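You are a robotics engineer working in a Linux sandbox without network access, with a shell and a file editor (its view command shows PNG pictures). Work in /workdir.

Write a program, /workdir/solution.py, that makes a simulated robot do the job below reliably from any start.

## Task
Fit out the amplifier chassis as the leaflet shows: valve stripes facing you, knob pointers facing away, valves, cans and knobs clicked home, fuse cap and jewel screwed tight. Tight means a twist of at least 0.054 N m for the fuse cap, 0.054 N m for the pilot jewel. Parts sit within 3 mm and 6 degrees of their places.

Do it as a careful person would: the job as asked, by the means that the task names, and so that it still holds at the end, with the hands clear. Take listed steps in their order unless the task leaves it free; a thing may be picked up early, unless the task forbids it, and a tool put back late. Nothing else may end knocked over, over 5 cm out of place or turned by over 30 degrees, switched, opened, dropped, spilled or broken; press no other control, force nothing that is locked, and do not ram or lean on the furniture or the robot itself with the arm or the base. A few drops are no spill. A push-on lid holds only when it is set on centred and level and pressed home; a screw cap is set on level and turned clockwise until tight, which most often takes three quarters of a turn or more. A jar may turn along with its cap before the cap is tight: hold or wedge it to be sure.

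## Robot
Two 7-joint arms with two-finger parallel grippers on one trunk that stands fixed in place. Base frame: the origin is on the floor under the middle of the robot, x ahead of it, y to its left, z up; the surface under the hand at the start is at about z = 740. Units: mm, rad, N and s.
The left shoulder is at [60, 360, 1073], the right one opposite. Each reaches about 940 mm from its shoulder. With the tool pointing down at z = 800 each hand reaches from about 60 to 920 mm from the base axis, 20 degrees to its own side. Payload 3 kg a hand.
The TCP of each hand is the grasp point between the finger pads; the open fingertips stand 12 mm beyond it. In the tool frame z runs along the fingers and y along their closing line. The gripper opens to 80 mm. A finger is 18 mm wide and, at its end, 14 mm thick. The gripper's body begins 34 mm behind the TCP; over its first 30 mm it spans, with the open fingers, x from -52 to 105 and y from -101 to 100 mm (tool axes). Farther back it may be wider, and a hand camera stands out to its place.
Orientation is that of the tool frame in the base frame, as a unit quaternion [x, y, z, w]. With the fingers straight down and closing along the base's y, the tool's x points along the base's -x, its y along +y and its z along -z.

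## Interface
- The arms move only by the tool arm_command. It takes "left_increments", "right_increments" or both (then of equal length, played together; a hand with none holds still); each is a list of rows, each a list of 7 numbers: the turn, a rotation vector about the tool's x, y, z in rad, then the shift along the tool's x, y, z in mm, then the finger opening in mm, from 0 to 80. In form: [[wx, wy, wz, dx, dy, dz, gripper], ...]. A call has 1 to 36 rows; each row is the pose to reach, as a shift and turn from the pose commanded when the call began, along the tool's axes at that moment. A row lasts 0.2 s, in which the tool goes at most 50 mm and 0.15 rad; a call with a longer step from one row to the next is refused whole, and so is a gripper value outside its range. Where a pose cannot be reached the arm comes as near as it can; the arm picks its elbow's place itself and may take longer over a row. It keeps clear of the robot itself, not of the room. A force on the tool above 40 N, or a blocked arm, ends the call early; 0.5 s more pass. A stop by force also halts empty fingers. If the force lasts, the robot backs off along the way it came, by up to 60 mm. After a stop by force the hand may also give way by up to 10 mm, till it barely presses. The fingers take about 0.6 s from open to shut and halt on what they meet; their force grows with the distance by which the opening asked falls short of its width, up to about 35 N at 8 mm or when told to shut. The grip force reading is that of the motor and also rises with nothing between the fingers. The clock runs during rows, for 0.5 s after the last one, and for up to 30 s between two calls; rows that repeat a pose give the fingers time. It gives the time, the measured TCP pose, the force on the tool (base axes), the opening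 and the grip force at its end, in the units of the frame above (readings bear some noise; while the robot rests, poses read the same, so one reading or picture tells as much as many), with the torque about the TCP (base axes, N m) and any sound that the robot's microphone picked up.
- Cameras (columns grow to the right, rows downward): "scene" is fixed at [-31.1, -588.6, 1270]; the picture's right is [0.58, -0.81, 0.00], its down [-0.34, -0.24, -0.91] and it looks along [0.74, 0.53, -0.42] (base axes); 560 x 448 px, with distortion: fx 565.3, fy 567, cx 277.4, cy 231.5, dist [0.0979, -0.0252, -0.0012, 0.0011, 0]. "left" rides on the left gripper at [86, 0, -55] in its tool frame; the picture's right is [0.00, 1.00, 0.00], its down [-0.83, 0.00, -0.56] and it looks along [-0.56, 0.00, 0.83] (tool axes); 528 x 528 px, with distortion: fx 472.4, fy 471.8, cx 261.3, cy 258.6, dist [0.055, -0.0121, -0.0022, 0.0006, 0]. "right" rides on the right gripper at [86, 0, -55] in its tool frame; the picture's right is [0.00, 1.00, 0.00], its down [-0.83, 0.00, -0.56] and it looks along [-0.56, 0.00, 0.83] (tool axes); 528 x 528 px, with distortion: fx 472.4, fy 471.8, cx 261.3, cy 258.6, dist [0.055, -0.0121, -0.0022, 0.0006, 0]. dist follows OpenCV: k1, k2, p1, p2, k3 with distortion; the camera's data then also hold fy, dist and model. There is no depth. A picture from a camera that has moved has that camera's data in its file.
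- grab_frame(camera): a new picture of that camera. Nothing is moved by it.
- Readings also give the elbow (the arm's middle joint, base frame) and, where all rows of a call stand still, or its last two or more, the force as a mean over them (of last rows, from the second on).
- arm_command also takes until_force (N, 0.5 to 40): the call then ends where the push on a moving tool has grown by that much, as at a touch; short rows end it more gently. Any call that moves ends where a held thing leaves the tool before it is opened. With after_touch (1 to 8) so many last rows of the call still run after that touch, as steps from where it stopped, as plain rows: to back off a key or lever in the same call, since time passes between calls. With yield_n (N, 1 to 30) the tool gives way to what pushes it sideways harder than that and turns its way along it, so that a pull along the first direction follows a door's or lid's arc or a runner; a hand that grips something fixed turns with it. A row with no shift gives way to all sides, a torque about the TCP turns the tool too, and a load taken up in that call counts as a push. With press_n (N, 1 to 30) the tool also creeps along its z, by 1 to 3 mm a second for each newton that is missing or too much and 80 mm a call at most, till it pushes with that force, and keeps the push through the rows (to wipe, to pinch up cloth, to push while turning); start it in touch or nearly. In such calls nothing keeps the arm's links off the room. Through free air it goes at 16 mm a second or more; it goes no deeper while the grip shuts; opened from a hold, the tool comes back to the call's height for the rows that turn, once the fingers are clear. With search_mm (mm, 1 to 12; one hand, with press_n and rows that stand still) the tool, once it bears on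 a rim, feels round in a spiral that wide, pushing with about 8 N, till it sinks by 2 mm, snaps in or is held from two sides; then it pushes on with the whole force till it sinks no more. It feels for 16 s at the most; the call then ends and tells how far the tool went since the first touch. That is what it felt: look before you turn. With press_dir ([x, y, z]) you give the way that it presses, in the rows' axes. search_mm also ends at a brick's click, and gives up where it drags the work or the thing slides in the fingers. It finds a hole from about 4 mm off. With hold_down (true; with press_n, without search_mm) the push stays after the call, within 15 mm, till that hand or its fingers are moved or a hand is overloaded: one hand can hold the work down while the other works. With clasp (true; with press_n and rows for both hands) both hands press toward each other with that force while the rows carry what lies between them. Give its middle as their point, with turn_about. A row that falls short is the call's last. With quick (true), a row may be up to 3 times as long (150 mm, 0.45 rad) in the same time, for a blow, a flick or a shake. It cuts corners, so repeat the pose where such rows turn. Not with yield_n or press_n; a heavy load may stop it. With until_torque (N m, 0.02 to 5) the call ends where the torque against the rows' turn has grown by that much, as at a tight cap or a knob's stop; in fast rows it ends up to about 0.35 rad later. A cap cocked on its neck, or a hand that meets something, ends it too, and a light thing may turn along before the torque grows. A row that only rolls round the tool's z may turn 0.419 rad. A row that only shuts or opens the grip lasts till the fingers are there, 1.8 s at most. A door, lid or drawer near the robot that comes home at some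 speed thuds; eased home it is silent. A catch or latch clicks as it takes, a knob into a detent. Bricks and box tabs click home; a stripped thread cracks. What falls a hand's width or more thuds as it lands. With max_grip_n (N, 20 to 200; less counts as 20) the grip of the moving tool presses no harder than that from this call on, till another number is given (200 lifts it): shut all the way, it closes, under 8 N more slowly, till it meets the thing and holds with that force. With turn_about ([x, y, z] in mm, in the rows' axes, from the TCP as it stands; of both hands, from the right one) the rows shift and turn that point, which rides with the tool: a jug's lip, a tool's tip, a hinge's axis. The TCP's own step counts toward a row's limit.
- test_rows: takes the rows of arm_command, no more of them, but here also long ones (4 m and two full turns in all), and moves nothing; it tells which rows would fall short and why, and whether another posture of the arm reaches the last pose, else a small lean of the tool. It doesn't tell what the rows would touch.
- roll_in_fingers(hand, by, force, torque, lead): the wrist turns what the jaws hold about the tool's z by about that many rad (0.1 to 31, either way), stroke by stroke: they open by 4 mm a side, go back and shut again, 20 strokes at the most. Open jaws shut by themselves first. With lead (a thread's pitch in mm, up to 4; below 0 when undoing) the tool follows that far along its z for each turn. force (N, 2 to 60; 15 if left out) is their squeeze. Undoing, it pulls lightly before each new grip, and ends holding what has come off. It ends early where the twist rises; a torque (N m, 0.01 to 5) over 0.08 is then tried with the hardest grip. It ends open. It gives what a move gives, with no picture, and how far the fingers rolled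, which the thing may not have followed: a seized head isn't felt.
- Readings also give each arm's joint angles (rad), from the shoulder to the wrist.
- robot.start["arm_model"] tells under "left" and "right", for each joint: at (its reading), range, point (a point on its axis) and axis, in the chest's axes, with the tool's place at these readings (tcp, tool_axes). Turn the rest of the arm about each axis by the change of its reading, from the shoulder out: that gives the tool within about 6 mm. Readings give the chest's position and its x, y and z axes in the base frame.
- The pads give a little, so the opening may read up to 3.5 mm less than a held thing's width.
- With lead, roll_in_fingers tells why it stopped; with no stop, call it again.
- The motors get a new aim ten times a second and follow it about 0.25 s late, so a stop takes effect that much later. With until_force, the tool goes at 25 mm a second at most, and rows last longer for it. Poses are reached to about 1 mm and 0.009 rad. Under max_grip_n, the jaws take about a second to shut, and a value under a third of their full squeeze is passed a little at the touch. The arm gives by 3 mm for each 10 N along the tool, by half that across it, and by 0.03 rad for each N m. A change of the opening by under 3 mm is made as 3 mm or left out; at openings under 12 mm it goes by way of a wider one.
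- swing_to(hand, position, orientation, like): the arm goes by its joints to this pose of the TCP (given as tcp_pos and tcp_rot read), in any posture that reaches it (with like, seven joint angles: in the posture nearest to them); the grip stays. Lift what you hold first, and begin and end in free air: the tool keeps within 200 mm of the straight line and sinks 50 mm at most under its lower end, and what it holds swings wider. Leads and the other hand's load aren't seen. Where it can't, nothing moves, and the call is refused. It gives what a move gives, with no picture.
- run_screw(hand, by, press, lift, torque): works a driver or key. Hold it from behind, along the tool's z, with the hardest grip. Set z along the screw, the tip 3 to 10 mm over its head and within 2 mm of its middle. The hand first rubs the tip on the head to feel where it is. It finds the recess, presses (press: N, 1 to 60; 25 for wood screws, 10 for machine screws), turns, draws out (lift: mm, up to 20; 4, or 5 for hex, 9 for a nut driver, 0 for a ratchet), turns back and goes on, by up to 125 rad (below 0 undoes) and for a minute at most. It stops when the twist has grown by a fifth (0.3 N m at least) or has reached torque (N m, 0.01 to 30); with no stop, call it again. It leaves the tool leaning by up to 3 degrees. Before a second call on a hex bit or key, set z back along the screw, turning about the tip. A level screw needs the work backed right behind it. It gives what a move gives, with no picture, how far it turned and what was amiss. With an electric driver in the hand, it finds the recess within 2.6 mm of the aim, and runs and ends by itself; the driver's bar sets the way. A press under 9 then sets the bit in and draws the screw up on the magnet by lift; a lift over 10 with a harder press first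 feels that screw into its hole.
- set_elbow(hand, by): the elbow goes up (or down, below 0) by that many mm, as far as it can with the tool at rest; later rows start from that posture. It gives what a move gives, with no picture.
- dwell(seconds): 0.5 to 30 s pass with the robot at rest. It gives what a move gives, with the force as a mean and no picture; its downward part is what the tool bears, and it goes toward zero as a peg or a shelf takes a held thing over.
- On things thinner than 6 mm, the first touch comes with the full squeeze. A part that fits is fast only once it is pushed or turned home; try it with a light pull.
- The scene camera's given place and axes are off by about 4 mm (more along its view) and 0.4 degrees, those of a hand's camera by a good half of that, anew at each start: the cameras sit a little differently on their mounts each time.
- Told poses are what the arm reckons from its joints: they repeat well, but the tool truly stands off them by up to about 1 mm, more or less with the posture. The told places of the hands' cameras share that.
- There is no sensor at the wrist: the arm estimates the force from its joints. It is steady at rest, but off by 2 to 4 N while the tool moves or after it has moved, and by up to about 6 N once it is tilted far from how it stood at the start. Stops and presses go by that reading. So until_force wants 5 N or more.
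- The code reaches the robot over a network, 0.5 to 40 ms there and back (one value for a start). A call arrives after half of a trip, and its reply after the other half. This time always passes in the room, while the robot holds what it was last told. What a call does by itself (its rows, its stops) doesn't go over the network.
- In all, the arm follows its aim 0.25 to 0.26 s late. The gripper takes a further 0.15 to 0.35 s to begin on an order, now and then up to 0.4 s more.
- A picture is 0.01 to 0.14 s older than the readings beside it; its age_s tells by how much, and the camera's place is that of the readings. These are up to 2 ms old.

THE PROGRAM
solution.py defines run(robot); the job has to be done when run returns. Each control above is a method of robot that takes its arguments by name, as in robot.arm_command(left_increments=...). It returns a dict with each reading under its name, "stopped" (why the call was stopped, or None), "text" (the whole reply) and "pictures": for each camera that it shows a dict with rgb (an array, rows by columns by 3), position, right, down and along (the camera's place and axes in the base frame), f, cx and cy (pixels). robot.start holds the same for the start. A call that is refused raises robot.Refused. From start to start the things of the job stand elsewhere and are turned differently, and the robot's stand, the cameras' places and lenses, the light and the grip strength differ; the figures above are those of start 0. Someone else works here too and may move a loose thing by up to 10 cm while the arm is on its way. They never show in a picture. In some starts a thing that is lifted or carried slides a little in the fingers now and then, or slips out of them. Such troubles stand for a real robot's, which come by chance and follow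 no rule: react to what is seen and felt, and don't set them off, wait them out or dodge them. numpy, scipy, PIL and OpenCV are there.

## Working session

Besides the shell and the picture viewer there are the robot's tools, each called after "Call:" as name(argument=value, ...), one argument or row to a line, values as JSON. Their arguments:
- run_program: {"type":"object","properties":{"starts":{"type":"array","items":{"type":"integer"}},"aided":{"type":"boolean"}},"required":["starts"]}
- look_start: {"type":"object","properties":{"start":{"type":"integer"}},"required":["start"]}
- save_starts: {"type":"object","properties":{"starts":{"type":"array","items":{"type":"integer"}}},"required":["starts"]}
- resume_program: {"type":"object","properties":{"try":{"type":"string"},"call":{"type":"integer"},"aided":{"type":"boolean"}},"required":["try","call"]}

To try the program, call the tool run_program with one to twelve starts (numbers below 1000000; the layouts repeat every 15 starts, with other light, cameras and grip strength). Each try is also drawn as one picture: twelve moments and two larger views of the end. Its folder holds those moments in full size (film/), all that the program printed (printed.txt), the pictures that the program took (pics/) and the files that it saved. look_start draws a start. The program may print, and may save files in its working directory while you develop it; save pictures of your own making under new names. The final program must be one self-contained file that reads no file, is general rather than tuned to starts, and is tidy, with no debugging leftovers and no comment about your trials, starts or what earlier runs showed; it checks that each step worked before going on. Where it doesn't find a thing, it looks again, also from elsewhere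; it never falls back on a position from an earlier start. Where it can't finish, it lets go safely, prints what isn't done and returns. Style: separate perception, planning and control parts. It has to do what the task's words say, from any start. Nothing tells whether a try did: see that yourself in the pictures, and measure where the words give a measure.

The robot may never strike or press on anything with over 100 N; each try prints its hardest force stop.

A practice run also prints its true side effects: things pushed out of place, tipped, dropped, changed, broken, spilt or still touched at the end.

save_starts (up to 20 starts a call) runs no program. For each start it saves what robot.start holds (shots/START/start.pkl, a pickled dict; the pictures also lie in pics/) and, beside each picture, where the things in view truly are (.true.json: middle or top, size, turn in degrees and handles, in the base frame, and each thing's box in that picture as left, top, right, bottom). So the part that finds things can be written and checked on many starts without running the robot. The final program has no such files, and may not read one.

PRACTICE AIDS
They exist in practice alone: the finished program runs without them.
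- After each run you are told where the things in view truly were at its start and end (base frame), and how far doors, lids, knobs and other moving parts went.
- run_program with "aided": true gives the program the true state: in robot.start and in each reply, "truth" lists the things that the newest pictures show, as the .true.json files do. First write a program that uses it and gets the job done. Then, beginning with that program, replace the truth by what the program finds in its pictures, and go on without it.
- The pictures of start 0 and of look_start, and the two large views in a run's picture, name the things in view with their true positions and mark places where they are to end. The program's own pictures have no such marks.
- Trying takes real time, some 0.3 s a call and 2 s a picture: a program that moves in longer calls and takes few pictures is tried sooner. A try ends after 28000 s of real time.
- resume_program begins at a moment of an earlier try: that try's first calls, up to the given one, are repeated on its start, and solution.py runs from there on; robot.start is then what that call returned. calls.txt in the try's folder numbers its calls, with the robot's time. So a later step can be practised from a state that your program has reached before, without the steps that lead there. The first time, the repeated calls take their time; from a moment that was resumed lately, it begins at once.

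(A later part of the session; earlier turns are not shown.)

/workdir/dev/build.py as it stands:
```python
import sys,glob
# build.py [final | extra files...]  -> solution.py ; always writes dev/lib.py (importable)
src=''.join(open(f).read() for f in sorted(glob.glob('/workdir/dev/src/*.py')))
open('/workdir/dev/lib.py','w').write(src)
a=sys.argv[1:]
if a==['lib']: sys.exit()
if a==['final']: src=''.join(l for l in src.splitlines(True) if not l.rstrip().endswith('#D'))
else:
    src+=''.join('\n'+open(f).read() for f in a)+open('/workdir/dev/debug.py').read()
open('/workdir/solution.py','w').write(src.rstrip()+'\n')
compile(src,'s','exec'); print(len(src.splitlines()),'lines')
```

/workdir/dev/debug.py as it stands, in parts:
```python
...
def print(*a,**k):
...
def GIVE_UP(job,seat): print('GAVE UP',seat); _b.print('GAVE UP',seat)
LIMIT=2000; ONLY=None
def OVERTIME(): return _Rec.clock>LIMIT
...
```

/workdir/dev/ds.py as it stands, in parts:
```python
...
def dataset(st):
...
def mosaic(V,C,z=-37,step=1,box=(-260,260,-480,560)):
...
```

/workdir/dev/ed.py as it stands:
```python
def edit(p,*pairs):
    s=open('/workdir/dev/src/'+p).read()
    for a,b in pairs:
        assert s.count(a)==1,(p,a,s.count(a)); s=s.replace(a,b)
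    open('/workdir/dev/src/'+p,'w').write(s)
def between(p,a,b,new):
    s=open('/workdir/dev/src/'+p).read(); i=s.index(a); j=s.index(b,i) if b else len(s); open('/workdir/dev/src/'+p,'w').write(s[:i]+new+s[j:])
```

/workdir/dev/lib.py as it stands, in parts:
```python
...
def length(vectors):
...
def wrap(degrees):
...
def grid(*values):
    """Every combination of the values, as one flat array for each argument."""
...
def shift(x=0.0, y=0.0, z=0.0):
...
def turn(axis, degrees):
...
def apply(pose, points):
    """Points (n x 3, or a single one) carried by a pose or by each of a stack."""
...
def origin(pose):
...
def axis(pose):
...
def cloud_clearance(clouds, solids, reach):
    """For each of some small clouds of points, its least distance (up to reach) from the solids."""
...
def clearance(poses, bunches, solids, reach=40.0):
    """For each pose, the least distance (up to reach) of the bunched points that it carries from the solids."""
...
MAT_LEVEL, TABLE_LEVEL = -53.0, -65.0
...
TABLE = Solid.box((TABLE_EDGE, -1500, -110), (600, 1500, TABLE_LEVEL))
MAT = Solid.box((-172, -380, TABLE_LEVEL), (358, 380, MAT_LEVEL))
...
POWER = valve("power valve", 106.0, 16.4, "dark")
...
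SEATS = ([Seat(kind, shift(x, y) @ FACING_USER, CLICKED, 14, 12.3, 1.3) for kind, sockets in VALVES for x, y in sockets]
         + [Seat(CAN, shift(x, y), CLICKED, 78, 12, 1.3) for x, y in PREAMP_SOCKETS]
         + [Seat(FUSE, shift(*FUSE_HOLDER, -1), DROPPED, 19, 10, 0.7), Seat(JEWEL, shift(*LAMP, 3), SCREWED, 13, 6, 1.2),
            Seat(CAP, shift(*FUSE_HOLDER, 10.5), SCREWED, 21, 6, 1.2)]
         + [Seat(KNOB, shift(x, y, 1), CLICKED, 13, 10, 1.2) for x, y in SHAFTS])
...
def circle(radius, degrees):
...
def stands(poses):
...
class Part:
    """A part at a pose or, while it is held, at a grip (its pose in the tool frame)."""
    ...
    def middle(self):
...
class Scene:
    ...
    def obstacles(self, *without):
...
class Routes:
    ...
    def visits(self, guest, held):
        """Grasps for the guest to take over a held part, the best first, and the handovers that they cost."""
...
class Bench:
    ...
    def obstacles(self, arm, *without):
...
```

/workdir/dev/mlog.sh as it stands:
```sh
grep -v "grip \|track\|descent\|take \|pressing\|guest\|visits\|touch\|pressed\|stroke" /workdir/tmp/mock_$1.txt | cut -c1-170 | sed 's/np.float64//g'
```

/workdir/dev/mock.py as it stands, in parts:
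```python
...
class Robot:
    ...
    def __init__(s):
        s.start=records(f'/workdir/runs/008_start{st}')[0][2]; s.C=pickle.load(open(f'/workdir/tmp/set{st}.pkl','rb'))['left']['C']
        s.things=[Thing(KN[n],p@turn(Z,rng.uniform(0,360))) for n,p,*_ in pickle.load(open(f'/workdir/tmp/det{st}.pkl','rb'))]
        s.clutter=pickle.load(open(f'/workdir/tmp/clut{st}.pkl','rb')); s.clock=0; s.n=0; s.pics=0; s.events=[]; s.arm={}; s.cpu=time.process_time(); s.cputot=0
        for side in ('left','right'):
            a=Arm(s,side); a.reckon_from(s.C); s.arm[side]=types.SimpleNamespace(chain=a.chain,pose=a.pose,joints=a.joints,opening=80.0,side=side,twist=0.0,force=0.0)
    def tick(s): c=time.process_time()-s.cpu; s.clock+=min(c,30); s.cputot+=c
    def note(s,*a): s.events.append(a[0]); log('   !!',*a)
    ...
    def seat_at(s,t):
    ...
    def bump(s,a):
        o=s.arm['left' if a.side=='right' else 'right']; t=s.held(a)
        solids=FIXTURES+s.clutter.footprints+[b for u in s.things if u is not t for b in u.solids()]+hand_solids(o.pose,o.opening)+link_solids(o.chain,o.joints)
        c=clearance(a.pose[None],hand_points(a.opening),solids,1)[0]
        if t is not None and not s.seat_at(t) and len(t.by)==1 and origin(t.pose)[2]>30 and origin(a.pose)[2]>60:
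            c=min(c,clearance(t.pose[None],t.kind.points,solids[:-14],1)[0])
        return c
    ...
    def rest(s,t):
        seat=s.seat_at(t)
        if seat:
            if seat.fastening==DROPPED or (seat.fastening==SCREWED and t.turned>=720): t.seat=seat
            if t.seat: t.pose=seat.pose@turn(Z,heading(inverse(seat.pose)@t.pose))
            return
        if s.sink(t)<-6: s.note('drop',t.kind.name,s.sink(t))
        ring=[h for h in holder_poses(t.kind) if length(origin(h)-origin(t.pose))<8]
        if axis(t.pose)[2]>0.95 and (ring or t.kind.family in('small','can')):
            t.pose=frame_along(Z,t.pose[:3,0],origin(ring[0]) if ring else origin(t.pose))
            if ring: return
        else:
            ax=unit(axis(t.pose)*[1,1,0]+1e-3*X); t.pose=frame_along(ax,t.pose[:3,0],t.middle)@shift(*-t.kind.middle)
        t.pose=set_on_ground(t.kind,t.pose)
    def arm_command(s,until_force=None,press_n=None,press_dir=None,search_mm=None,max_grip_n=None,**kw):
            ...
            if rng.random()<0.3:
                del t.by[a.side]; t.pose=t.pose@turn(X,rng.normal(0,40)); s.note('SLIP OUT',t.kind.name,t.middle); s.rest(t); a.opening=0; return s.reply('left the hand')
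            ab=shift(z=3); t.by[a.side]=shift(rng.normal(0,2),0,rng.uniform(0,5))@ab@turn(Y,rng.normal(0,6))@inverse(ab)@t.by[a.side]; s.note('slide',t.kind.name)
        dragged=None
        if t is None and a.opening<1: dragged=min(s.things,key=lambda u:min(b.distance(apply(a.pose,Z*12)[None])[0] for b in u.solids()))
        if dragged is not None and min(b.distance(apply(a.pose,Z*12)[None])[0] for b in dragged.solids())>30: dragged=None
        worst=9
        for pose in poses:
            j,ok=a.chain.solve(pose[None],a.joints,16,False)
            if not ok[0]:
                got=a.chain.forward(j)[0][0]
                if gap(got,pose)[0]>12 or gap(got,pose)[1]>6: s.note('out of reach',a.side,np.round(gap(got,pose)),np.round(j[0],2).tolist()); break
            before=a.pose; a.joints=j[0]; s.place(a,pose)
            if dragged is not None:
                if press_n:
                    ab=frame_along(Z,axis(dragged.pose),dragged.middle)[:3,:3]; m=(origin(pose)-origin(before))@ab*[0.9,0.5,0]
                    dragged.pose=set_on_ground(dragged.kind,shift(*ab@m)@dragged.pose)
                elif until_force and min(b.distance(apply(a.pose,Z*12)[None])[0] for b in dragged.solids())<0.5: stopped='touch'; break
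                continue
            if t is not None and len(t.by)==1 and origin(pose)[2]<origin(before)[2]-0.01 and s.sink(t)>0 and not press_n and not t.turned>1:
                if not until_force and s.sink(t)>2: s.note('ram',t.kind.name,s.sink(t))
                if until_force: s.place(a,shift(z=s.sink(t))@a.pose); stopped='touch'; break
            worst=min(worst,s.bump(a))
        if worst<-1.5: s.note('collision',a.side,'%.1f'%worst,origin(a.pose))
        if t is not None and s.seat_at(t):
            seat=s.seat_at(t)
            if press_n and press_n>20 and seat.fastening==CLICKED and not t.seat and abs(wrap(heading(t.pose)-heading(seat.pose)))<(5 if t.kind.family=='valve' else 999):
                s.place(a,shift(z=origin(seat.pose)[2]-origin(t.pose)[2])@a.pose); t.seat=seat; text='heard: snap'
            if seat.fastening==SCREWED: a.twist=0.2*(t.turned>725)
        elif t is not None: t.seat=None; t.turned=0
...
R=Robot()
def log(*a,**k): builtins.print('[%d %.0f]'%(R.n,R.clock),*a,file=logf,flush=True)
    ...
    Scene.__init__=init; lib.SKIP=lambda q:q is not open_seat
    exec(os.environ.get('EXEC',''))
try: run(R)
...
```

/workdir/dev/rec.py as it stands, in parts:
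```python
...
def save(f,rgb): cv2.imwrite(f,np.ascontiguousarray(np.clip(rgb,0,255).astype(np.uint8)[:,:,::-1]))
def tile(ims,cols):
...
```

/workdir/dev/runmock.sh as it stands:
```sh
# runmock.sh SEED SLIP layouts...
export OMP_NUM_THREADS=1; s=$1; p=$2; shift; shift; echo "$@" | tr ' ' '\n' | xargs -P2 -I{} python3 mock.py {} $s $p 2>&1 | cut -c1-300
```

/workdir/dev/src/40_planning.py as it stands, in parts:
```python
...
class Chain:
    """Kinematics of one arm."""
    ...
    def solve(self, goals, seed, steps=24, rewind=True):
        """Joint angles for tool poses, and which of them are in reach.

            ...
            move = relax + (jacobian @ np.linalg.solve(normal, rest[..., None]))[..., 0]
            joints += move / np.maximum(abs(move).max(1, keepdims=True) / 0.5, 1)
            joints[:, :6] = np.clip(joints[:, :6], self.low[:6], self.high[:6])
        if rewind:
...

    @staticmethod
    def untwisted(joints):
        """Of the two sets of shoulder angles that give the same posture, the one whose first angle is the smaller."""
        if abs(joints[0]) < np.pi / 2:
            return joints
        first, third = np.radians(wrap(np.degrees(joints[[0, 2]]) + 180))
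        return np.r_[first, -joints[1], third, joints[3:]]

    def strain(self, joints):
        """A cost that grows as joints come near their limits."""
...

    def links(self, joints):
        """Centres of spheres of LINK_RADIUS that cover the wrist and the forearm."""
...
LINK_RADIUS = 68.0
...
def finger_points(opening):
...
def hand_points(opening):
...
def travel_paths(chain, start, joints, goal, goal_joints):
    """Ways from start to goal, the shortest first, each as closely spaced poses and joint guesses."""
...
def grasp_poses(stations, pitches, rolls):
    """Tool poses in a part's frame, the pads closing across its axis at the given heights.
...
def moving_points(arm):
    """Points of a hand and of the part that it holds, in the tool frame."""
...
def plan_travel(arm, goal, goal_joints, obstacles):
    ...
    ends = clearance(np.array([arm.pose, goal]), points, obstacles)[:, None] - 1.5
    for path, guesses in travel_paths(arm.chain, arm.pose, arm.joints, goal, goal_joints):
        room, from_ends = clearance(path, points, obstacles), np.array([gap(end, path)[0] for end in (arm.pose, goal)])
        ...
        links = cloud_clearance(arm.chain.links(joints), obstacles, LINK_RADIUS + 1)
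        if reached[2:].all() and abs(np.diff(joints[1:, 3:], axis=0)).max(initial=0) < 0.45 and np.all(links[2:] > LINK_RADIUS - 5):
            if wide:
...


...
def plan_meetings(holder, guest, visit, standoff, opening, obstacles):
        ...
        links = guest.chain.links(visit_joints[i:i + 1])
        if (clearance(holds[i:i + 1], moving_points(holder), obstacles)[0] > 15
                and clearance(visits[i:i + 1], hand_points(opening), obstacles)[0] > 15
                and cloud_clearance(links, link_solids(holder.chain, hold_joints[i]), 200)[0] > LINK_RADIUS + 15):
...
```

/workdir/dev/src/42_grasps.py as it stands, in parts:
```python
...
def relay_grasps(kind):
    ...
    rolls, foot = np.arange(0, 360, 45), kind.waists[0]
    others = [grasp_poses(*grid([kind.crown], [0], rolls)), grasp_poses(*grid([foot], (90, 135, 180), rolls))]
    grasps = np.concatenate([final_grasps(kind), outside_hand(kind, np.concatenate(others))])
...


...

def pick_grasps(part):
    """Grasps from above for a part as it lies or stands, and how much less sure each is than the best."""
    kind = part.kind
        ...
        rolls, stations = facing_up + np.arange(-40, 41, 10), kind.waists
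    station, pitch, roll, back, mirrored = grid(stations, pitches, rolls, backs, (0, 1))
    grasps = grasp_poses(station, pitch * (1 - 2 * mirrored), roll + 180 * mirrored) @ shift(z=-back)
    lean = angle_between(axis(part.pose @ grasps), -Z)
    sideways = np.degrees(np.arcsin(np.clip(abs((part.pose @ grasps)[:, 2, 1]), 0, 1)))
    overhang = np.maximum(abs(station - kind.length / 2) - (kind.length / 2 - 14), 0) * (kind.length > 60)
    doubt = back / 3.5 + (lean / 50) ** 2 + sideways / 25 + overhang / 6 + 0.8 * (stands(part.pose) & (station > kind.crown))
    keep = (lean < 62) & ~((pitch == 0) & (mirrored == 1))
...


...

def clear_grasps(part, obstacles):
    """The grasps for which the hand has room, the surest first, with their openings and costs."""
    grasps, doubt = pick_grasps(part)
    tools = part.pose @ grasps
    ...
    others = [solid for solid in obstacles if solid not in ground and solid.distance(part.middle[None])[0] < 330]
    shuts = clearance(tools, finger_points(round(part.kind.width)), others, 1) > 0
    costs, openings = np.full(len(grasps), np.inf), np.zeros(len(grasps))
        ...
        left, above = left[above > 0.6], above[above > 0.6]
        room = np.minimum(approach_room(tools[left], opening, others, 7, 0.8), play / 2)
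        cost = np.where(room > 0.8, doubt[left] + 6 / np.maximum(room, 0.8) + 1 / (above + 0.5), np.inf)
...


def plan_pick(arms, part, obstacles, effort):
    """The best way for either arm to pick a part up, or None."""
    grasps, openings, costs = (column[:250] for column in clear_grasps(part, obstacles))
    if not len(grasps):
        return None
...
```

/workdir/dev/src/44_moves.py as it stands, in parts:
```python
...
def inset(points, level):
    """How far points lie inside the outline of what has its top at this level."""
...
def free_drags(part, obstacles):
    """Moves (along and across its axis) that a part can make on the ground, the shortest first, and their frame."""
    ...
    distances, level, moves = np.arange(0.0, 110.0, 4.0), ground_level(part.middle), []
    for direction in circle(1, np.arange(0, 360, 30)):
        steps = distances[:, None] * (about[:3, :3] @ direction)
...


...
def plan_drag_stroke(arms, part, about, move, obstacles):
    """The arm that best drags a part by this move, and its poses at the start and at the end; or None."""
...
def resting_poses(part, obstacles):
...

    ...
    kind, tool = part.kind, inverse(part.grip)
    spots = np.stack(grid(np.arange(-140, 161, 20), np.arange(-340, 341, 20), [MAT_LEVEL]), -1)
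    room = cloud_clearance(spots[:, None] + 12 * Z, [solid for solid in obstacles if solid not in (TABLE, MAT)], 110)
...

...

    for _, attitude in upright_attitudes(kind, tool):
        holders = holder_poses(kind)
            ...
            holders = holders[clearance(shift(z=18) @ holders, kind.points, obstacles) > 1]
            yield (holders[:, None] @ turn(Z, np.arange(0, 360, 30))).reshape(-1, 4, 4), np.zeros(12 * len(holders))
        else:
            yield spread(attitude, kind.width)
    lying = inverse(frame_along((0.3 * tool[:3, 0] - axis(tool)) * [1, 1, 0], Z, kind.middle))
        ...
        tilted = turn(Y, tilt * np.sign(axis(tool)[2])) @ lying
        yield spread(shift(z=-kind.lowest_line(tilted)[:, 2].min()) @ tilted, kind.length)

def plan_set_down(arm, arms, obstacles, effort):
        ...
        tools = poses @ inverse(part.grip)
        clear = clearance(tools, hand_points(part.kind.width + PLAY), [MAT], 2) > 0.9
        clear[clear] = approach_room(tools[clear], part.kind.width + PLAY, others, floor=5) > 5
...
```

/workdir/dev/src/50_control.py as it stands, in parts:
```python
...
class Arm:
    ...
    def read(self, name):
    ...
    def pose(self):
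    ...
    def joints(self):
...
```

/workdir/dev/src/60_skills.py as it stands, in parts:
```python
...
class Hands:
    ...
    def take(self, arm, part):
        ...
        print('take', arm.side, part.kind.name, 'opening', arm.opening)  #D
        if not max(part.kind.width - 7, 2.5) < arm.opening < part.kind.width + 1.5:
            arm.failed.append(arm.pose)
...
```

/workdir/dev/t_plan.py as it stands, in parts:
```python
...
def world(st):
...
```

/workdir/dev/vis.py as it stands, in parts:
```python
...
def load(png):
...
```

```bash
cd /workdir/dev; pkill xargs; pkill -f mock.py; python3 - <<'EOF'
from ed import *
edit('44_moves.py',("[MAT], 2) > 0.9","[MAT], 2) > -4"))
edit('42_grasps.py',('''def pick_grasps(part):
    """Grasps from above for a part as it lies or stands, and how much less sure each is than the best."""''','''def pick_grasps(part, skews):
    """Grasps from above for a part as it lies or stands, and how much less sure each is than the best.

    Jaws that come skewed turn the part square to themselves as they shut."""'''),
('''    station, pitch, roll, back, mirrored = grid(stations, pitches, rolls, backs, (0, 1))
    grasps = grasp_poses(station, pitch * (1 - 2 * mirrored), roll + 180 * mirrored) @ shift(z=-back)
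''','''    station, pitch, roll, back, skew, mirrored = grid(stations, pitches, rolls, backs, skews, (0, 1))
    grasps = grasp_poses(station, pitch * (1 - 2 * mirrored), roll + 180 * mirrored) @ shift(z=-back) @ turn(Z, skew)
'''),
("doubt = back / 3.5 + (lean","doubt = back / 3.5 + abs(skew) / 8 + (lean"),
('''def clear_grasps(part, obstacles):''','''def clear_grasps(part, obstacles, skews=(0,)):'''),
("grasps, doubt = pick_grasps(part)","grasps, doubt = pick_grasps(part, skews)"),
("others, 7, 0.8), play / 2)","others, 7, 0.8), play / 2 - 11 * abs(grasps[left, 2, 1]))"),
('''    grasps, openings, costs = (column[:250] for column in clear_grasps(part, obstacles))
''','''    found = clear_grasps(part, obstacles)
    if found[2].min(initial=np.inf) > 7 and not stands(part.pose):
        found = clear_grasps(part, obstacles, (0, -12, 12))
    grasps, openings, costs = (column[:250] for column in found)
'''))
edit('40_planning.py',('''    for path, guesses in travel_paths(arm.chain, arm.pose, arm.joints, goal, goal_joints):''','''    for path, guesses in travel_paths(arm.chain, arm.pose, arm.joints, goal, goal_joints) if ends[1] > -2.5 else ():'''),
("np.all(links[2:] > LINK_RADIUS - 5)","links.min() > min(LINK_RADIUS - 5, links[0] - 3)"))
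edit('60_skills.py',("< arm.opening < part.kind.width + 1.5:","< arm.opening < part.kind.width + 4:"))
s=open('mock.py').read()
s=s.replace("        if t is not None and not s.seat_at(t) and len","        if c<-1.5: s.why=[(i-len(solids),q.bounds.mean(0)) for i,q in enumerate(solids) if clearance(a.pose[None],hand_points(a.opening),[q],1)[0]<-1.5]\n        if t is not None and not s.seat_at(t) and len")
s=s.replace("'%.1f'%worst,origin(a.pose))","'%.1f'%worst,origin(a.pose),getattr(s,'why',0)); s.why=0").replace("axis(t.pose)[2]>0.95 and (ring","axis(t.pose)[2]>(0.88 if t.kind.family=='small' else 0.96) and (ring")
open('mock.py','w').write(s)
EOF
python3 build.py lib; sed -i 's/ | cut -c1-300//' runmock.sh; export OMP_NUM_THREADS=1; (KEEP="107,217" python3 mock.py 2 7; bash mlog.sh 2_7 ) & timeout 130 python3 mock.py 3 0; wait; bash mlog.sh 3_0 | head -30
```

```text
2 7 seated 4/4 sim 212 cpu 51 calls 105 pics 37 {}
[48 73] ===== power valve at (62, -84)
[52 84] PICK ('left', 's19 p-75 r8', (41.8), 'cost 18.6 effort 7.1')
[52 84] DRAG None
[72 157] PICK ('left', 's31 p-105 r86', (46.8), 'cost 2.6 effort 1.1')
[104 208] SEATED power valve at (62, -84) agree 0.50 off [-0.1 -0.2  0. ] tilt 0.0 yaw 1.1
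[105 212] Not done: rectifier valve at (-10, -56), preamp valve at (-10, 140), preamp valve at (-10, 60), screening can at (-10, 140), screening can at (-10, 60), mains f
[48 70] ===== power valve at (62, 84)
[52 87] PICK ('left', 's52 p90 r-180', (46.8), 'cost 2.6 effort 1.1')
[83 138] SEATED power valve at (62, 84) agree 0.50 off [ 0.1 -0.1  0.3] tilt 0.0 yaw -0.4
[83 138] ===== power valve at (62, 28)
[88 160] PICK ('right', 's18 p-90 r-97', (46.8), 'cost 2.8 effort 1.1')
[120 212] SEATED power valve at (62, 28) agree 0.50 off [-0.1  0.2 -0.1] tilt 0.0 yaw 0.6
[120 212] ===== power valve at (62, -28)
[124 223] PICK ('left', 's87 p0 r45', (46.8), 'cost 1.7 effort 0.4')
[142 250] SEATED power valve at (62, -28) agree 0.50 off [-0.3 -0.4  0.2] tilt 0.0 yaw -0.5
[142 250] ===== power valve at (62, -84)
[146 260] PICK ('left', 's87 p-90 r0', (46.8), 'cost 3.8 effort 2.1')
[162 290] meet: the right arm has no way to go
[162 290] detour left
[162 290] meet: the left arm has no way to go
[162 290] detour left
[162 290] meet: the left arm has no way to go
[162 290] detour left
[162 290] meet: the left arm has no way to go
[162 290] detour left
[162 290] meet: the left arm has no way to go
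[162 290] detour left
[162 290] meet: the left arm has no way to go
[162 290] detour left
[162 290] meet: the left arm has no way to go
[162 290] detour left
[162 290] meet: the left arm has no way to go
[162 290] detour left
[162 290] meet: the left arm has no way to go
[162 313]    !! out of reach right [15.  4.] [0.42, 0.06, 0.46, 2.96, 2.71, 2.2, -1.04]
[163 313] travel short right [232.  42.] [0.46, 0.03, 0.32, 2.97, 2.56, 2.17, -1.04]
```

```bash
cd /workdir/dev; cat > /tmp/x.py <<'EOF'
_t=lib.plan_travel
def T(arm,goal,gj,ob):
    r=_t(arm,goal,gj,ob)
    if r is None:
        P=moving_points(arm)
        log('NOWAY',arm.side,origin(arm.pose),np.round(arm.joints,2).tolist(),'->',origin(goal),axis(goal),np.round(gj,2).tolist(),[(n,i-len(ob),q.bounds.mean(0)) for n,g in (('s',arm.pose),('g',goal)) for i,q in enumerate(ob) if clearance(g[None],P,[q],3)[0]<0],cloud_clearance(arm.chain.links(np.array([arm.joints,gj])),ob,99))
    return r
lib.plan_travel=T
lib.OVERTIME=lambda:R.clock>330
EOF
python3 - <<'EOF'
s=open('mock.py').read()
s=s.replace("    exec(os.environ.get('EXEC',''))","exec(os.environ.get('EXEC',''))")
open('mock.py','w').write(s)
EOF
EXEC="exec(open('/tmp/x.py').read())" timeout 200 python3 mock.py 3 0; sed -n '/===== power valve at (62, -84)/,$p' ../tmp/mock_3_0.txt | head -24 | cut -c1-330
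```

```text
3 0 seated 3/16 sim 362 cpu 60 calls 177 pics 55 {'out of reach': 3, 'GAVE UP': 1}
[142 244] ===== power valve at (62, -84)
[146 253] PICK ('left', 's87 p-90 r0', np.float64(46.8), 'cost 3.8 effort 2.1')
[149 259] track agree 0.50 colour 0.30 moved [ 0.7  0.  -0.7]
[151 262] descent short 0.0
[152 263] take left power valve opening 31.799999999999997
[154 265] grip left agree 0.50 moved [ 0.  -0.2 -0.2] 0.4 deg s87 p-90 r0
[154 265] visits ['s24 p90 r0', 's24 p135 r0', 's24 p135 r45']
[158 274] grip left agree 0.50 moved [ 0.2  0.5 -0.3] 0.3 deg s87 p-91 r0
[159 274] guest s24 p90 r0 agree 0.50 moved [-0.1 -0.  -0.1]
[159 274] visits ['s24 p90 r0', 's24 p90 r45', 's24 p135 r0']
[162 283] NOWAY right [-166.6 -605.1  245.1] [-0.23, -0.64, -0.13, 2.72, -0.09, 1.05, -0.29] -> [-141.4 -115.7  101.8] [0.  1.  0.2] [0.28, 0.46, 0.13, 2.5, 1.99, 1.61, -1.4] [('g', -38, array([-167.8, -257.7,  -32.5]))] [99. 99.]
[162 283] meet: the right arm has no way to go
[162 283] NOWAY left [-78.6 -60.8 110.9] [0.29, 0.11, 0.18, 2.47, 1.48, 0.73, -3.92] -> [-78.6 -60.7 109.7] [ 0.  -1.  -0.3] [1.99, -1.45, -1.88, 2.6, -0.23, 0.12, -3.13] [] [99. 99.]
[162 283] detour left
[162 283] NOWAY left [-78.6 -60.8 110.9] [0.29, 0.11, 0.18, 2.47, 1.48, 0.73, -3.92] -> [-170.8  434.9  245.1] [ 0.  0. -1.] [-0.53, -0.5, -0.02, 2.63, -0.01, 1.01, -0.55] [] [99. 99.]
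[162 283] NOWAY left [-78.6 -60.8 110.9] [0.29, 0.11, 0.18, 2.47, 1.48, 0.73, -3.92] -> [-170.8  434.9  245.1] [ 0.  0. -1.] [-0.47, -0.5, -0.08, 2.63, -0.05, 1.02, -1.31] [] [99. 99.]
[162 283] NOWAY left [-78.6 -60.8 110.9] [0.29, 0.11, 0.18, 2.47, 1.48, 0.73, -3.92] -> [-170.8  434.9  305.1] [ 0.  0. -1.] [-0.54, -0.56, -0.02, 2.51, -0.01, 1.19, -0.55] [] [99. 99.]
[162 283] NOWAY left [-78.6 -60.8 110.9] [0.29, 0.11, 0.18, 2.47, 1.48, 0.73, -3.92] -> [-170.8  434.9  245.1] [ 0.  0. -1.] [-0.28, -0.52, -0.26, 2.63, -0.15, 1.02, 0.35] [] [99. 99.]
[162 283] NOWAY left [-78.6 -60.8 110.9] [0.29, 0.11, 0.18, 2.47, 1.48, 0.73, -3.92] -> [-170.8  434.9  245.1] [ 0.  0. -1.] [-0.42, -0.51, -0.13, 2.63, -0.07, 1.02, -2.07] [] [99. 99.]
[162 283] NOWAY left [-78.6 -60.8 110.9] [0.29, 0.11, 0.18, 2.47, 1.48, 0.73, -3.92] -> [-170.8  434.9  305.1] [ 0.  0. -1.] [-0.47, -0.56, -0.07, 2.51, -0.04, 1.19, -1.31] [] [99. 99.]
[162 283] meet: the left arm has no way to go
[162 283] NOWAY left [-78.6 -60.8 110.9] [0.29, 0.11, 0.18, 2.47, 1.48, 0.73, -3.92] -> [-78.6 -60.7 159.7] [ 0.  -1.  -0.3] [1.95, -1.38, -1.76, 2.63, -0.18, 0.14, -3.05] [] [99. 99.]
[162 283] detour left
[162 283] NOWAY left [-78.6 -60.8 110.9] [0.29, 0.11, 0.18, 2.47, 1.48, 0.73, -3.92] -> [-170.8  434.9  245.1] [ 0.  0. -1.] [-0.53, -0.5, -0.02, 2.63, -0.01, 1.01, -0.55] [] [99. 99.]
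```

```bash
cd /workdir/dev; python3 - <<'EOF'
from ed import *
between('40_planning.py','    @staticmethod\n    def untwisted','    def strain','''    @staticmethod
    def untwisted(joints):
        """Of the two sets of shoulder angles that give the same posture, the one whose first angle is the smaller."""
        other = np.array(joints)
        other[..., 1], other[..., [0, 2]] = -joints[..., 1], np.radians(wrap(np.degrees(joints[..., [0, 2]]) + 180))
        return np.where(abs(joints[..., :1]) < np.pi / 2, joints, other)

''')
edit('40_planning.py',('''            joints += move / np.maximum(abs(move).max(1, keepdims=True) / 0.5, 1)
''','''            joints = self.untwisted(joints + move / np.maximum(abs(move).max(1, keepdims=True) / 0.5, 1))
'''),
('''        if reached[2:].all() and abs(np.diff(joints[1:, 3:], axis=0)).max(initial=0) < 0.45 and links''','''        stays_in_reach = reached[min(reached.argmax(), 8, len(path) - 1):].all()
        if stays_in_reach and abs(np.diff(joints[1:, 3:], axis=0)).max(initial=0) < 0.45 and links'''),
("clearance(visits[i:i + 1], hand_points(opening), obstacles)[0] > 15","clearance(visits[i] @ shift(z=[0, -standoff]), hand_points(opening), obstacles).min() > 15"))
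s=open('mock.py').read()
s=s.replace("j,ok=a.chain.solve(pose[None],a.joints,16,False)","j,ok=a.chain.solve(pose[None],a.joints,8,False)\n            if not -3.66<j[0,6]<2.09: s.note('J7',a.side,j[0].round(2).tolist()); break")
s=s.replace("s.arm[side]=types","a.chain.low[:6]-=Chain.MARGIN[:6]-0.02; a.chain.high[:6]+=Chain.MARGIN[:6]-0.02; a.chain.low[3]=0.3; s.arm[side]=types")
open('mock.py','w').write(s)
EOF
python3 build.py lib; rm ../tmp/mock_*; (bash runmock.sh 0 0 3 6 1 2 7 8 9 10 11 5 4 0 > ../tmp/m.txt &) ; sleep 560; cat ../tmp/m.txt
```

```text
3 0 seated 16/16 sim 1345 cpu 86 calls 777 pics 177 {'collision': 1}
6 0 seated 16/16 sim 1642 cpu 139 calls 923 pics 206 {}
2 0 seated 3/16 sim 328 cpu 39 calls 185 pics 59 {'GAVE UP': 1}
1 0 seated 16/16 sim 1386 cpu 107 calls 781 pics 175 {'J7': 1}
8 0 seated 16/16 sim 1294 cpu 90 calls 728 pics 160 {}
7 0 seated 16/16 sim 1665 cpu 135 calls 935 pics 210 {'J7': 3}
9 0 seated 15/15 sim 2183 cpu 125 calls 1454 pics 467 {'J7': 3, 'GAVE UP': 1}
```

```bash
cd /workdir/dev; grep -B3 -A3 '!!' ../tmp/mock_{3,1,7}_0.txt | cut -c8-220 | head -50; bash mlog.sh 2_0 | tail -n +10 | head -12; bash mlog.sh 9_0 | grep -v SEATED | sed -n '20,40p'
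```

```text
mock_3_0.txt-[678 1176] PICK ('right', 's12 p-62 r43', np.float64(36.3), 'cost 5.6 effort 2.5')
mock_3_0.txt-[681 1182] track agree 0.50 colour 0.30 moved [0.5 0.1 0. ]
mock_3_0.txt-[683 1185] descent short 0.0
mock_3_0.txt:[683 1187]    !! collision right -2.7 [ 112.6 -367.7  -39.2] [(-84, array([ 93.,   0., -59.]))]
mock_3_0.txt-[684 1187] take right pointer knob opening 21.3
mock_3_0.txt-[686 1188] grip right agree 0.50 moved [ 0.  -0.2 -0.5] 1.4 deg s12 p-63 r43
mock_3_0.txt-[688 1195] grip right agree 0.50 moved [ 0.4 -0.1  0.4] 0.7 deg s12 p-63 r41

mock_1_0.txt-[366 638] take right screening can opening 40.1
mock_1_0.txt-[368 640] grip right agree 0.50 moved [-0.3  0.1 -0.3] 1.1 deg s34 p-89 r-68
mock_1_0.txt-[368 640] visits ['s68 p0 r150', 's68 p0 r-30', 's68 p0 r135']
mock_1_0.txt:[369 647]    !! J7 right [0.32, -0.06, 0.19, 2.54, 0.57, 0.62, -3.74]
mock_1_0.txt-[370 647] travel short right [126.  66.] [0.3, -0.05, 0.18, 2.52, 0.49, 0.64, -3.58]
mock_1_0.txt-[370 647] detour right
mock_1_0.txt-[374 662] grip right agree 0.50 moved [-0.2 -0.   0.3] 0.8 deg s35 p-89 r-68

mock_7_0.txt-[872 1524] grip right agree 0.50 moved [-0.3 -0.7 -0.1] 1.2 deg s6 p89 r-73
mock_7_0.txt-[874 1531] grip right agree 0.50 moved [-0.   0.9  0.2] 0.8 deg s6 p89 r-73
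mock_7_0.txt-[884 1555] PICK ('right', 's15 p-62 r108', np.float64(36.3), 'cost 6.0 effort 2.0')
mock_7_0.txt:[886 1566]    !! J7 right [0.25, 0.3, -0.0, 2.46, -1.56, 0.33, 2.26]
mock_7_0.txt-[887 1566] travel short right [27.  7.] [0.18, 0.22, 0.0, 2.55, -1.23, 0.27, 1.87]
mock_7_0.txt-[887 1566] detour right
mock_7_0.txt:[888 1571]    !! J7 right [0.25, 0.3, 0.0, 2.46, -1.56, 0.33, 2.26]
mock_7_0.txt-[889 1571] travel short right [28.  7.] [0.18, 0.22, 0.0, 2.55, -1.24, 0.26, 1.87]
mock_7_0.txt-[889 1571] detour right
mock_7_0.txt:[890 1576]    !! J7 right [0.25, 0.3, 0.0, 2.46, -1.56, 0.33, 2.26]
mock_7_0.txt-[891 1576] travel short right [28.  7.] [0.18, 0.22, 0.0, 2.55, -1.24, 0.26, 1.87]
mock_7_0.txt-[891 1576] detour right
mock_7_0.txt-[892 1578] pointer knob at (-72, -19): the right arm has no way to go
[173 305] ===== power valve at (62, -84)
[177 315] PICK ('left', 's19 p-75 r177', (41.8), 'cost 10.7 effort 3.3')
[185 328] power valve at (62, -84): there is no room to set the power valve down
[185 328] power valve at (62, -84): there is no room to set the power valve down
[185 328] power valve at (62, -84): there is no room to set the power valve down
[185 328] power valve at (62, -84): there is no room to set the power valve down
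[185 328] power valve at (62, -84): there is no room to set the power valve down
[185 328] power valve at (62, -84): there is no room to set the power valve down
[185 328] power valve at (62, -84): there is no room to set the power valve down
[185 328] power valve at (62, -84): there is no room to set the power valve down
[185 328] power valve at (62, -84): there is no room to set the power valve down
[185 328] power valve at (62, -84): there is no room to set the power valve down
[428 726] PICK ('right', 's71 p75 r104', (55.1), 'cost 3.9 effort 2.1')
[472 801] ===== mains fuse at (-10, -150)
[476 811] PICK ('right', 's30 p0 r150', (20.0), 'cost 1.3 effort 0.0')
[492 833] ===== pilot jewel at (-72, -150)
[496 841] PICK ('right', 's12 p0 r-90', (33.7), 'cost 1.2 effort 0.0')
[566 960] ===== fuse cap at (-10, -150)
[570 969] PICK ('right', 's23 p0 r-60', (34.3), 'cost 1.2 effort 0.0')
[688 1155] ===== pointer knob at (-72, 155)
[692 1163] PICK ('left', 's13 p0 r120', (36.3), 'cost 1.3 effort 0.0')
[712 1196] PICK ('left', 's13 p0 r120', (36.3), 'cost 1.2 effort 0.0')
[730 1222] ===== pointer knob at (-72, 97)
[735 1233] PICK ('right', 's18 p-28 r-90', (36.3), 'cost 4.3 effort 1.5')
[754 1260] PICK ('right', 's13 p12 r180', (36.3), 'cost 1.5 effort 0.0')
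[772 1287] ===== pointer knob at (-72, 39)
[777 1301] PICK ('left', 's15 p-62 r-2', (36.3), 'cost 6.1 effort 2.0')
[778 1308]    !! J7 left [0.74, 0.53, 0.35, 2.17, -1.38, 0.55, 2.11]
[779 1308] travel short left [39.  4.] [0.76, 0.48, 0.36, 2.16, -1.31, 0.54, 2.0]
[779 1308] detour left
[780 1318]    !! J7 left [0.7, 0.54, 0.39, 2.17, -1.4, 0.57, 2.11]
[781 1318] travel short left [40.  3.] [0.67, 0.48, 0.38, 2.18, -1.36, 0.58, 2.03]
[781 1318] detour left
```

```bash
cd /workdir/dev; cat ../tmp/m.txt | tail -5; python3 - <<'EOF'
from ed import *
between('44_moves.py','    spots = np.stack(grid(np.arange(-140','    for _, attitude in upright','''    others = [solid for solid in obstacles if solid not in (TABLE, MAT)]
    spots = np.stack(grid(np.arange(-140, 221, 20), np.arange(-340, 341, 20), [MAT_LEVEL]), -1)
    spots = spots[cloud_clearance(spots[:, None] + 12 * Z, others, 50) > kind.width / 2 + 12]
    yaws = turn(Z, np.arange(0, 360, 30))

    def spread(attitude):
        poses = (shift(*spots.T)[:, None] @ yaws @ attitude).reshape(-1, 4, 4)
        room = np.minimum(clearance(poses, kind.points, others, 70), inset(apply(poses, [0 * Z, kind.length * Z]), MAT_LEVEL).min(1) + 5)
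        return poses[room > 12], 40 / room[room > 12]

''')
edit('44_moves.py',("yield spread(attitude, kind.width)","yield spread(attitude)"),(" @ tilted, kind.length)"," @ tilted)"),
("(holders[:, None] @ turn(Z, np.arange(0, 360, 30))).reshape(-1, 4, 4), np.zeros(12 * len(holders))","(holders[:, None] @ yaws).reshape(-1, 4, 4), np.zeros(len(yaws) * len(holders))"))
edit('42_grasps.py',("finger_points(round(part.kind.width)), others, 1) > 0","finger_points(round(part.kind.width)), others + ground, 1) > 0"),
("grasp_poses(*grid([kind.crown], [0], rolls)), grasp_poses","grasp_poses(*grid([kind.crown], (0, -90), rolls)), grasp_poses"))
EOF
python3 build.py lib; python3 - <<'EOF'
import pickle,collections
for st in range(12): print(st,dict(collections.Counter(n.split()[0] for n,*_ in pickle.load(open(f'/workdir/tmp/det{st}.pkl','rb')))))
EOF
sleep 45; cat ../tmp/m.txt | tail -5; pkill xargs; pkill -f mock.py;  (bash runmock.sh 1 0.03 2 3 4 10 11 7 > ../tmp/m.txt &) ; sleep 480; cat ../tmp/m.txt
```

```text
1 0 seated 16/16 sim 1386 cpu 107 calls 781 pics 175 {'J7': 1}
8 0 seated 16/16 sim 1294 cpu 90 calls 728 pics 160 {}
7 0 seated 16/16 sim 1665 cpu 135 calls 935 pics 210 {'J7': 3}
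9 0 seated 15/15 sim 2183 cpu 125 calls 1454 pics 467 {'J7': 3, 'GAVE UP': 1}
10 0 seated 3/16 sim 714 cpu 185 calls 381 pics 156 {'GAVE UP': 1}
0 {'screening': 2, 'preamp': 2, 'power': 4, 'rectifier': 1, 'pointer': 4, 'fuse': 1, 'pilot': 1, 'mains': 1}
1 {'preamp': 2, 'screening': 2, 'power': 4, 'rectifier': 1, 'pilot': 1, 'fuse': 1, 'pointer': 4, 'mains': 1}
2 {'screening': 2, 'preamp': 2, 'rectifier': 1, 'power': 4, 'pointer': 4, 'pilot': 1, 'fuse': 1, 'mains': 1}
3 {'screening': 2, 'power': 4, 'preamp': 2, 'rectifier': 1, 'pointer': 4, 'fuse': 1, 'pilot': 1, 'mains': 1}
4 {'screening': 2, 'power': 4, 'preamp': 2, 'fuse': 1, 'pilot': 1, 'pointer': 4, 'rectifier': 1, 'mains': 1}
5 {'screening': 2, 'power': 4, 'preamp': 2, 'rectifier': 1, 'pilot': 1, 'fuse': 1, 'pointer': 4, 'mains': 1}
6 {'screening': 2, 'preamp': 2, 'power': 4, 'rectifier': 1, 'fuse': 1, 'pointer': 4, 'pilot': 1, 'mains': 1}
7 {'screening': 2, 'rectifier': 1, 'power': 4, 'preamp': 2, 'fuse': 1, 'pilot': 1, 'pointer': 4, 'mains': 1}
8 {'screening': 2, 'rectifier': 1, 'power': 4, 'preamp': 2, 'pointer': 4, 'pilot': 1, 'fuse': 1, 'mains': 1}
9 {'screening': 2, 'preamp': 2, 'power': 4, 'rectifier': 1, 'pilot': 1, 'fuse': 1, 'pointer': 3, 'mains': 1}
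10 {'screening': 2, 'power': 4, 'preamp': 2, 'rectifier': 1, 'fuse': 1, 'pilot': 1, 'pointer': 4, 'mains': 1}
11 {'preamp': 2, 'power': 4, 'rectifier': 1, 'screening': 2, 'fuse': 1, 'pilot': 1, 'pointer': 4, 'mains': 1}
8 0 seated 16/16 sim 1294 cpu 90 calls 728 pics 160 {}
7 0 seated 16/16 sim 1665 cpu 135 calls 935 pics 210 {'J7': 3}
9 0 seated 15/15 sim 2183 cpu 125 calls 1454 pics 467 {'J7': 3, 'GAVE UP': 1}
10 0 seated 3/16 sim 714 cpu 185 calls 381 pics 156 {'GAVE UP': 1}
11 0 seated 16/16 sim 1485 cpu 105 calls 826 pics 183 {'collision': 1}
2 1 seated 16/16 sim 1219 cpu 91 calls 702 pics 155 {}
3 1 seated 16/16 sim 1354 cpu 94 calls 792 pics 183 {'slide': 1}
4 1 seated 16/16 sim 1410 cpu 94 calls 809 pics 185 {}
10 1 seated 3/16 sim 706 cpu 178 calls 377 pics 154 {'GAVE UP': 1}
11 1 seated 16/16 sim 1525 cpu 101 calls 858 pics 195 {'SLIP OUT': 1, 'slide': 1, 'J7': 3}
7 1 seated 16/16 sim 1562 cpu 122 calls 897 pics 202 {}
```

```bash
cd /workdir/dev; bash mlog.sh 10_1 | tail -n +10 | head -12; grep -B2 -A2 'collision' ../tmp/mock_11_0.txt | cut -c1-200; cat > t_k.py <<'EOF'
from t_plan import *
arms,sc=world(10); arms=arms[::-1]
for part in sc.loose:
    if part.kind is POWER: print(part.middle,axis(part.pose),len(clear_grasps(part,sc.obstacles(part),(0,12,-12))[0]))
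C,V,T=dataset(10); im=mosaic(V,C,-40,1.3,(-260,300,-100,560))
C,V,T=dataset(9); im2=mosaic(V,C,-40,1.3,(-260,300,-600,200));print([(t['name'],t['c'].round()) for t in T if 'knob' in t['name']]); print([origin(p).round() for n,p,*_ in pickle.load(open('../tmp/det9.pkl','rb')) if 'knob' in n]); save('../tmp/m.png',tile([im,im2],2))
EOF
rm -f ../tmp/m.png; python3 t_k.py
```

```text
[161 282] ===== power valve at (62, -84)
[166 294] PICK None
[166 294] DRAG None
[166 294] power valve at (62, -84): the power valve cannot be got at
[170 304] PICK None
[170 304] DRAG None
[170 304] power valve at (62, -84): the power valve cannot be got at
[174 313] PICK None
[174 313] DRAG None
[174 313] power valve at (62, -84): the power valve cannot be got at
[196 348] PICK None
[196 348] DRAG None
[106 192] guest s24 p90 r0 agree 0.50 moved [0.2 0.2 0.2]
[109 196] take right power valve opening 31.799999999999997
[110 199]    !! collision left -6.8 [-118.3   15.4   79.6] [(-45, array([-129.7,   80. ,  -37.9]))]
[114 205] grip right agree 0.50 moved [-0.3 -0.5 -0.2] 1.3 deg s24 p89 r-0
[114 205] visits ['s87 p0 r-38', 's87 p0 r38', 's87 p0 r0']
[152.87 308.9  -36.65] [ 0.1  -1.    0.01] 890
[-160.96  209.91  -36.48] [1.   0.04 0.04] 2944
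[-34.6  217.65 -36.78] [0.99 0.13 0.  ] 0
[189.   253.85 -36.6 ] [0.21 0.98 0.  ] 20
[('pointer knob', array([-184., -317.,  -51.])), ('pointer knob', array([-186., -101.,  -56.])), ('pointer knob', array([ -21., -366.,  -44.])), ('pointer knob', array([  61., -394.,  -56.]))]
[array([-178., -319.,  -54.]), array([ -23., -367.,  -53.]), array([  58., -395.,  -65.])]
```

View /workdir/tmp/m.png

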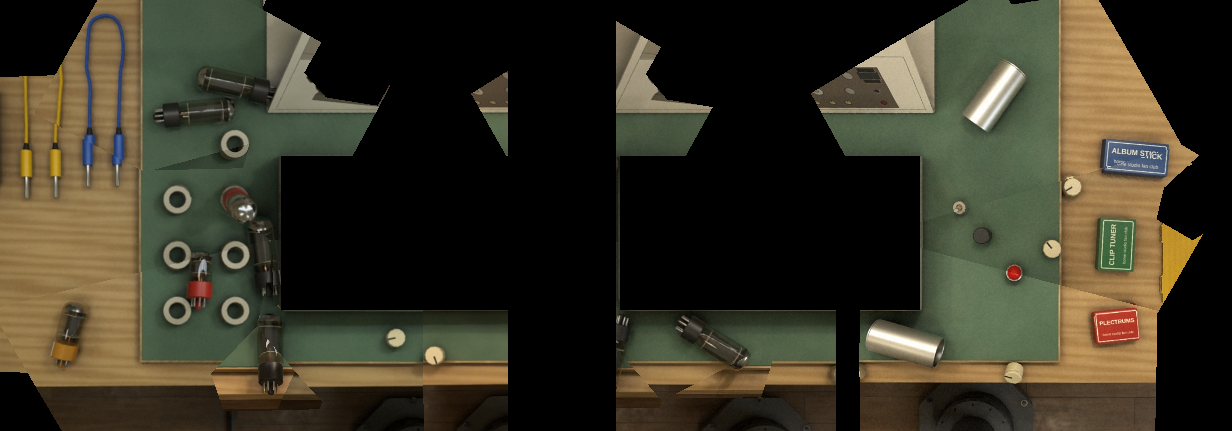

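```bash
cd /workdir/dev; python3 - <<'EOF'
from ed import *
edit('44_moves.py',("    for direction in circle(1, np.arange(0, 360, 30)):","    for direction in circle(1, np.add.outer((0, 180), (0, -7, 7, -15, 15, -30, 30, -60, 60, 90)).ravel()):"))
edit('40_planning.py',("clearance(holds[i:i + 1], moving_points(holder), obstacles)[0] > 15","clearance(holds[i] @ shift(z=[0, -standoff]), moving_points(holder), obstacles).min() > 15"))
EOF
python3 build.py lib; cat > t_k.py <<'EOF'
from t_plan import *
arms,sc=world(10); arms=arms[::-1]
part=min(sc.loose,key=lambda p:length(p.middle[:2]-[-35,217])); sc.loose=[p for p in sc.loose if p.kind is not POWER or p is part]
for seat in SEATS[:3]: sc.fitted[seat]=Part(seat.kind,seat.pose)
ob=sc.obstacles(part); moves,about=free_drags(part,ob); print(about[:3,:3].round(2))
for m in moves:
    print(m.round(),clear_grasps(Part(part.kind,shift(*about[:3,:3]@m)@part.pose),ob)[2].min(initial=np.inf).round(1),plan_drag_stroke(arms,part,about,m*min(1,13/max(abs(m[1]),1e-6)),ob) is not None)
EOF
python3 t_k.py
```

```text
[[ 0.99 -0.13  0.  ]
 [ 0.13  0.99  0.  ]
 [-0.    0.    1.  ]]
[12.  0.  0.] inf True
[-12.   0.   0.] inf True
[12. -1. -0.] inf True
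[12.  1.  0.] inf True
[-12.   1.   0.] inf True
[-12.  -1.   0.] inf True
[12. -3. -0.] inf True
[12.  3.  0.] inf True
[-12.   3.   0.] inf True
[20.  0.  0.] inf True
[-20.   0.   0.] inf True
[20. -2. -0.] inf True
[20.  2.  0.] inf True
[-20.   2.   0.] inf True
[19. -5. -0.] inf True
[-19.   5.   0.] inf True
[32. -4. -0.] inf True
[-32.   4.   0.] inf True
[44. -5. -0.] inf True
[-44.   5.   0.] inf True
[60. -7. -0.] inf True
[-60.   7.   0.] 1.8 True
[ 79. -10.  -0.] inf False
[-79.  10.   0.] 1.1 True
[-103.   13.    0.] 1.1 True
```

```bash
cd /workdir/dev; pkill xargs; pkill -f mock.py; sed -i 's/LIMIT=2000/LIMIT=1900/' debug.py; python3 build.py; python3 names.py | head; (bash runmock.sh 2 0.05 10 0 1 2 3 4 5 6 7 8 11 > ../tmp/m.txt 2>&1 &)
```

```text
2490 lines
unused local half in fingers
unused local steps in fingers
unused local spots in response
unused local pins in find_chassis
unused local mount in misfit
unused local placed in misfit
unused local flank in measure
unused local middle in measure
unused local points in measure_mat_tone
unused local wanted in find_parts
```

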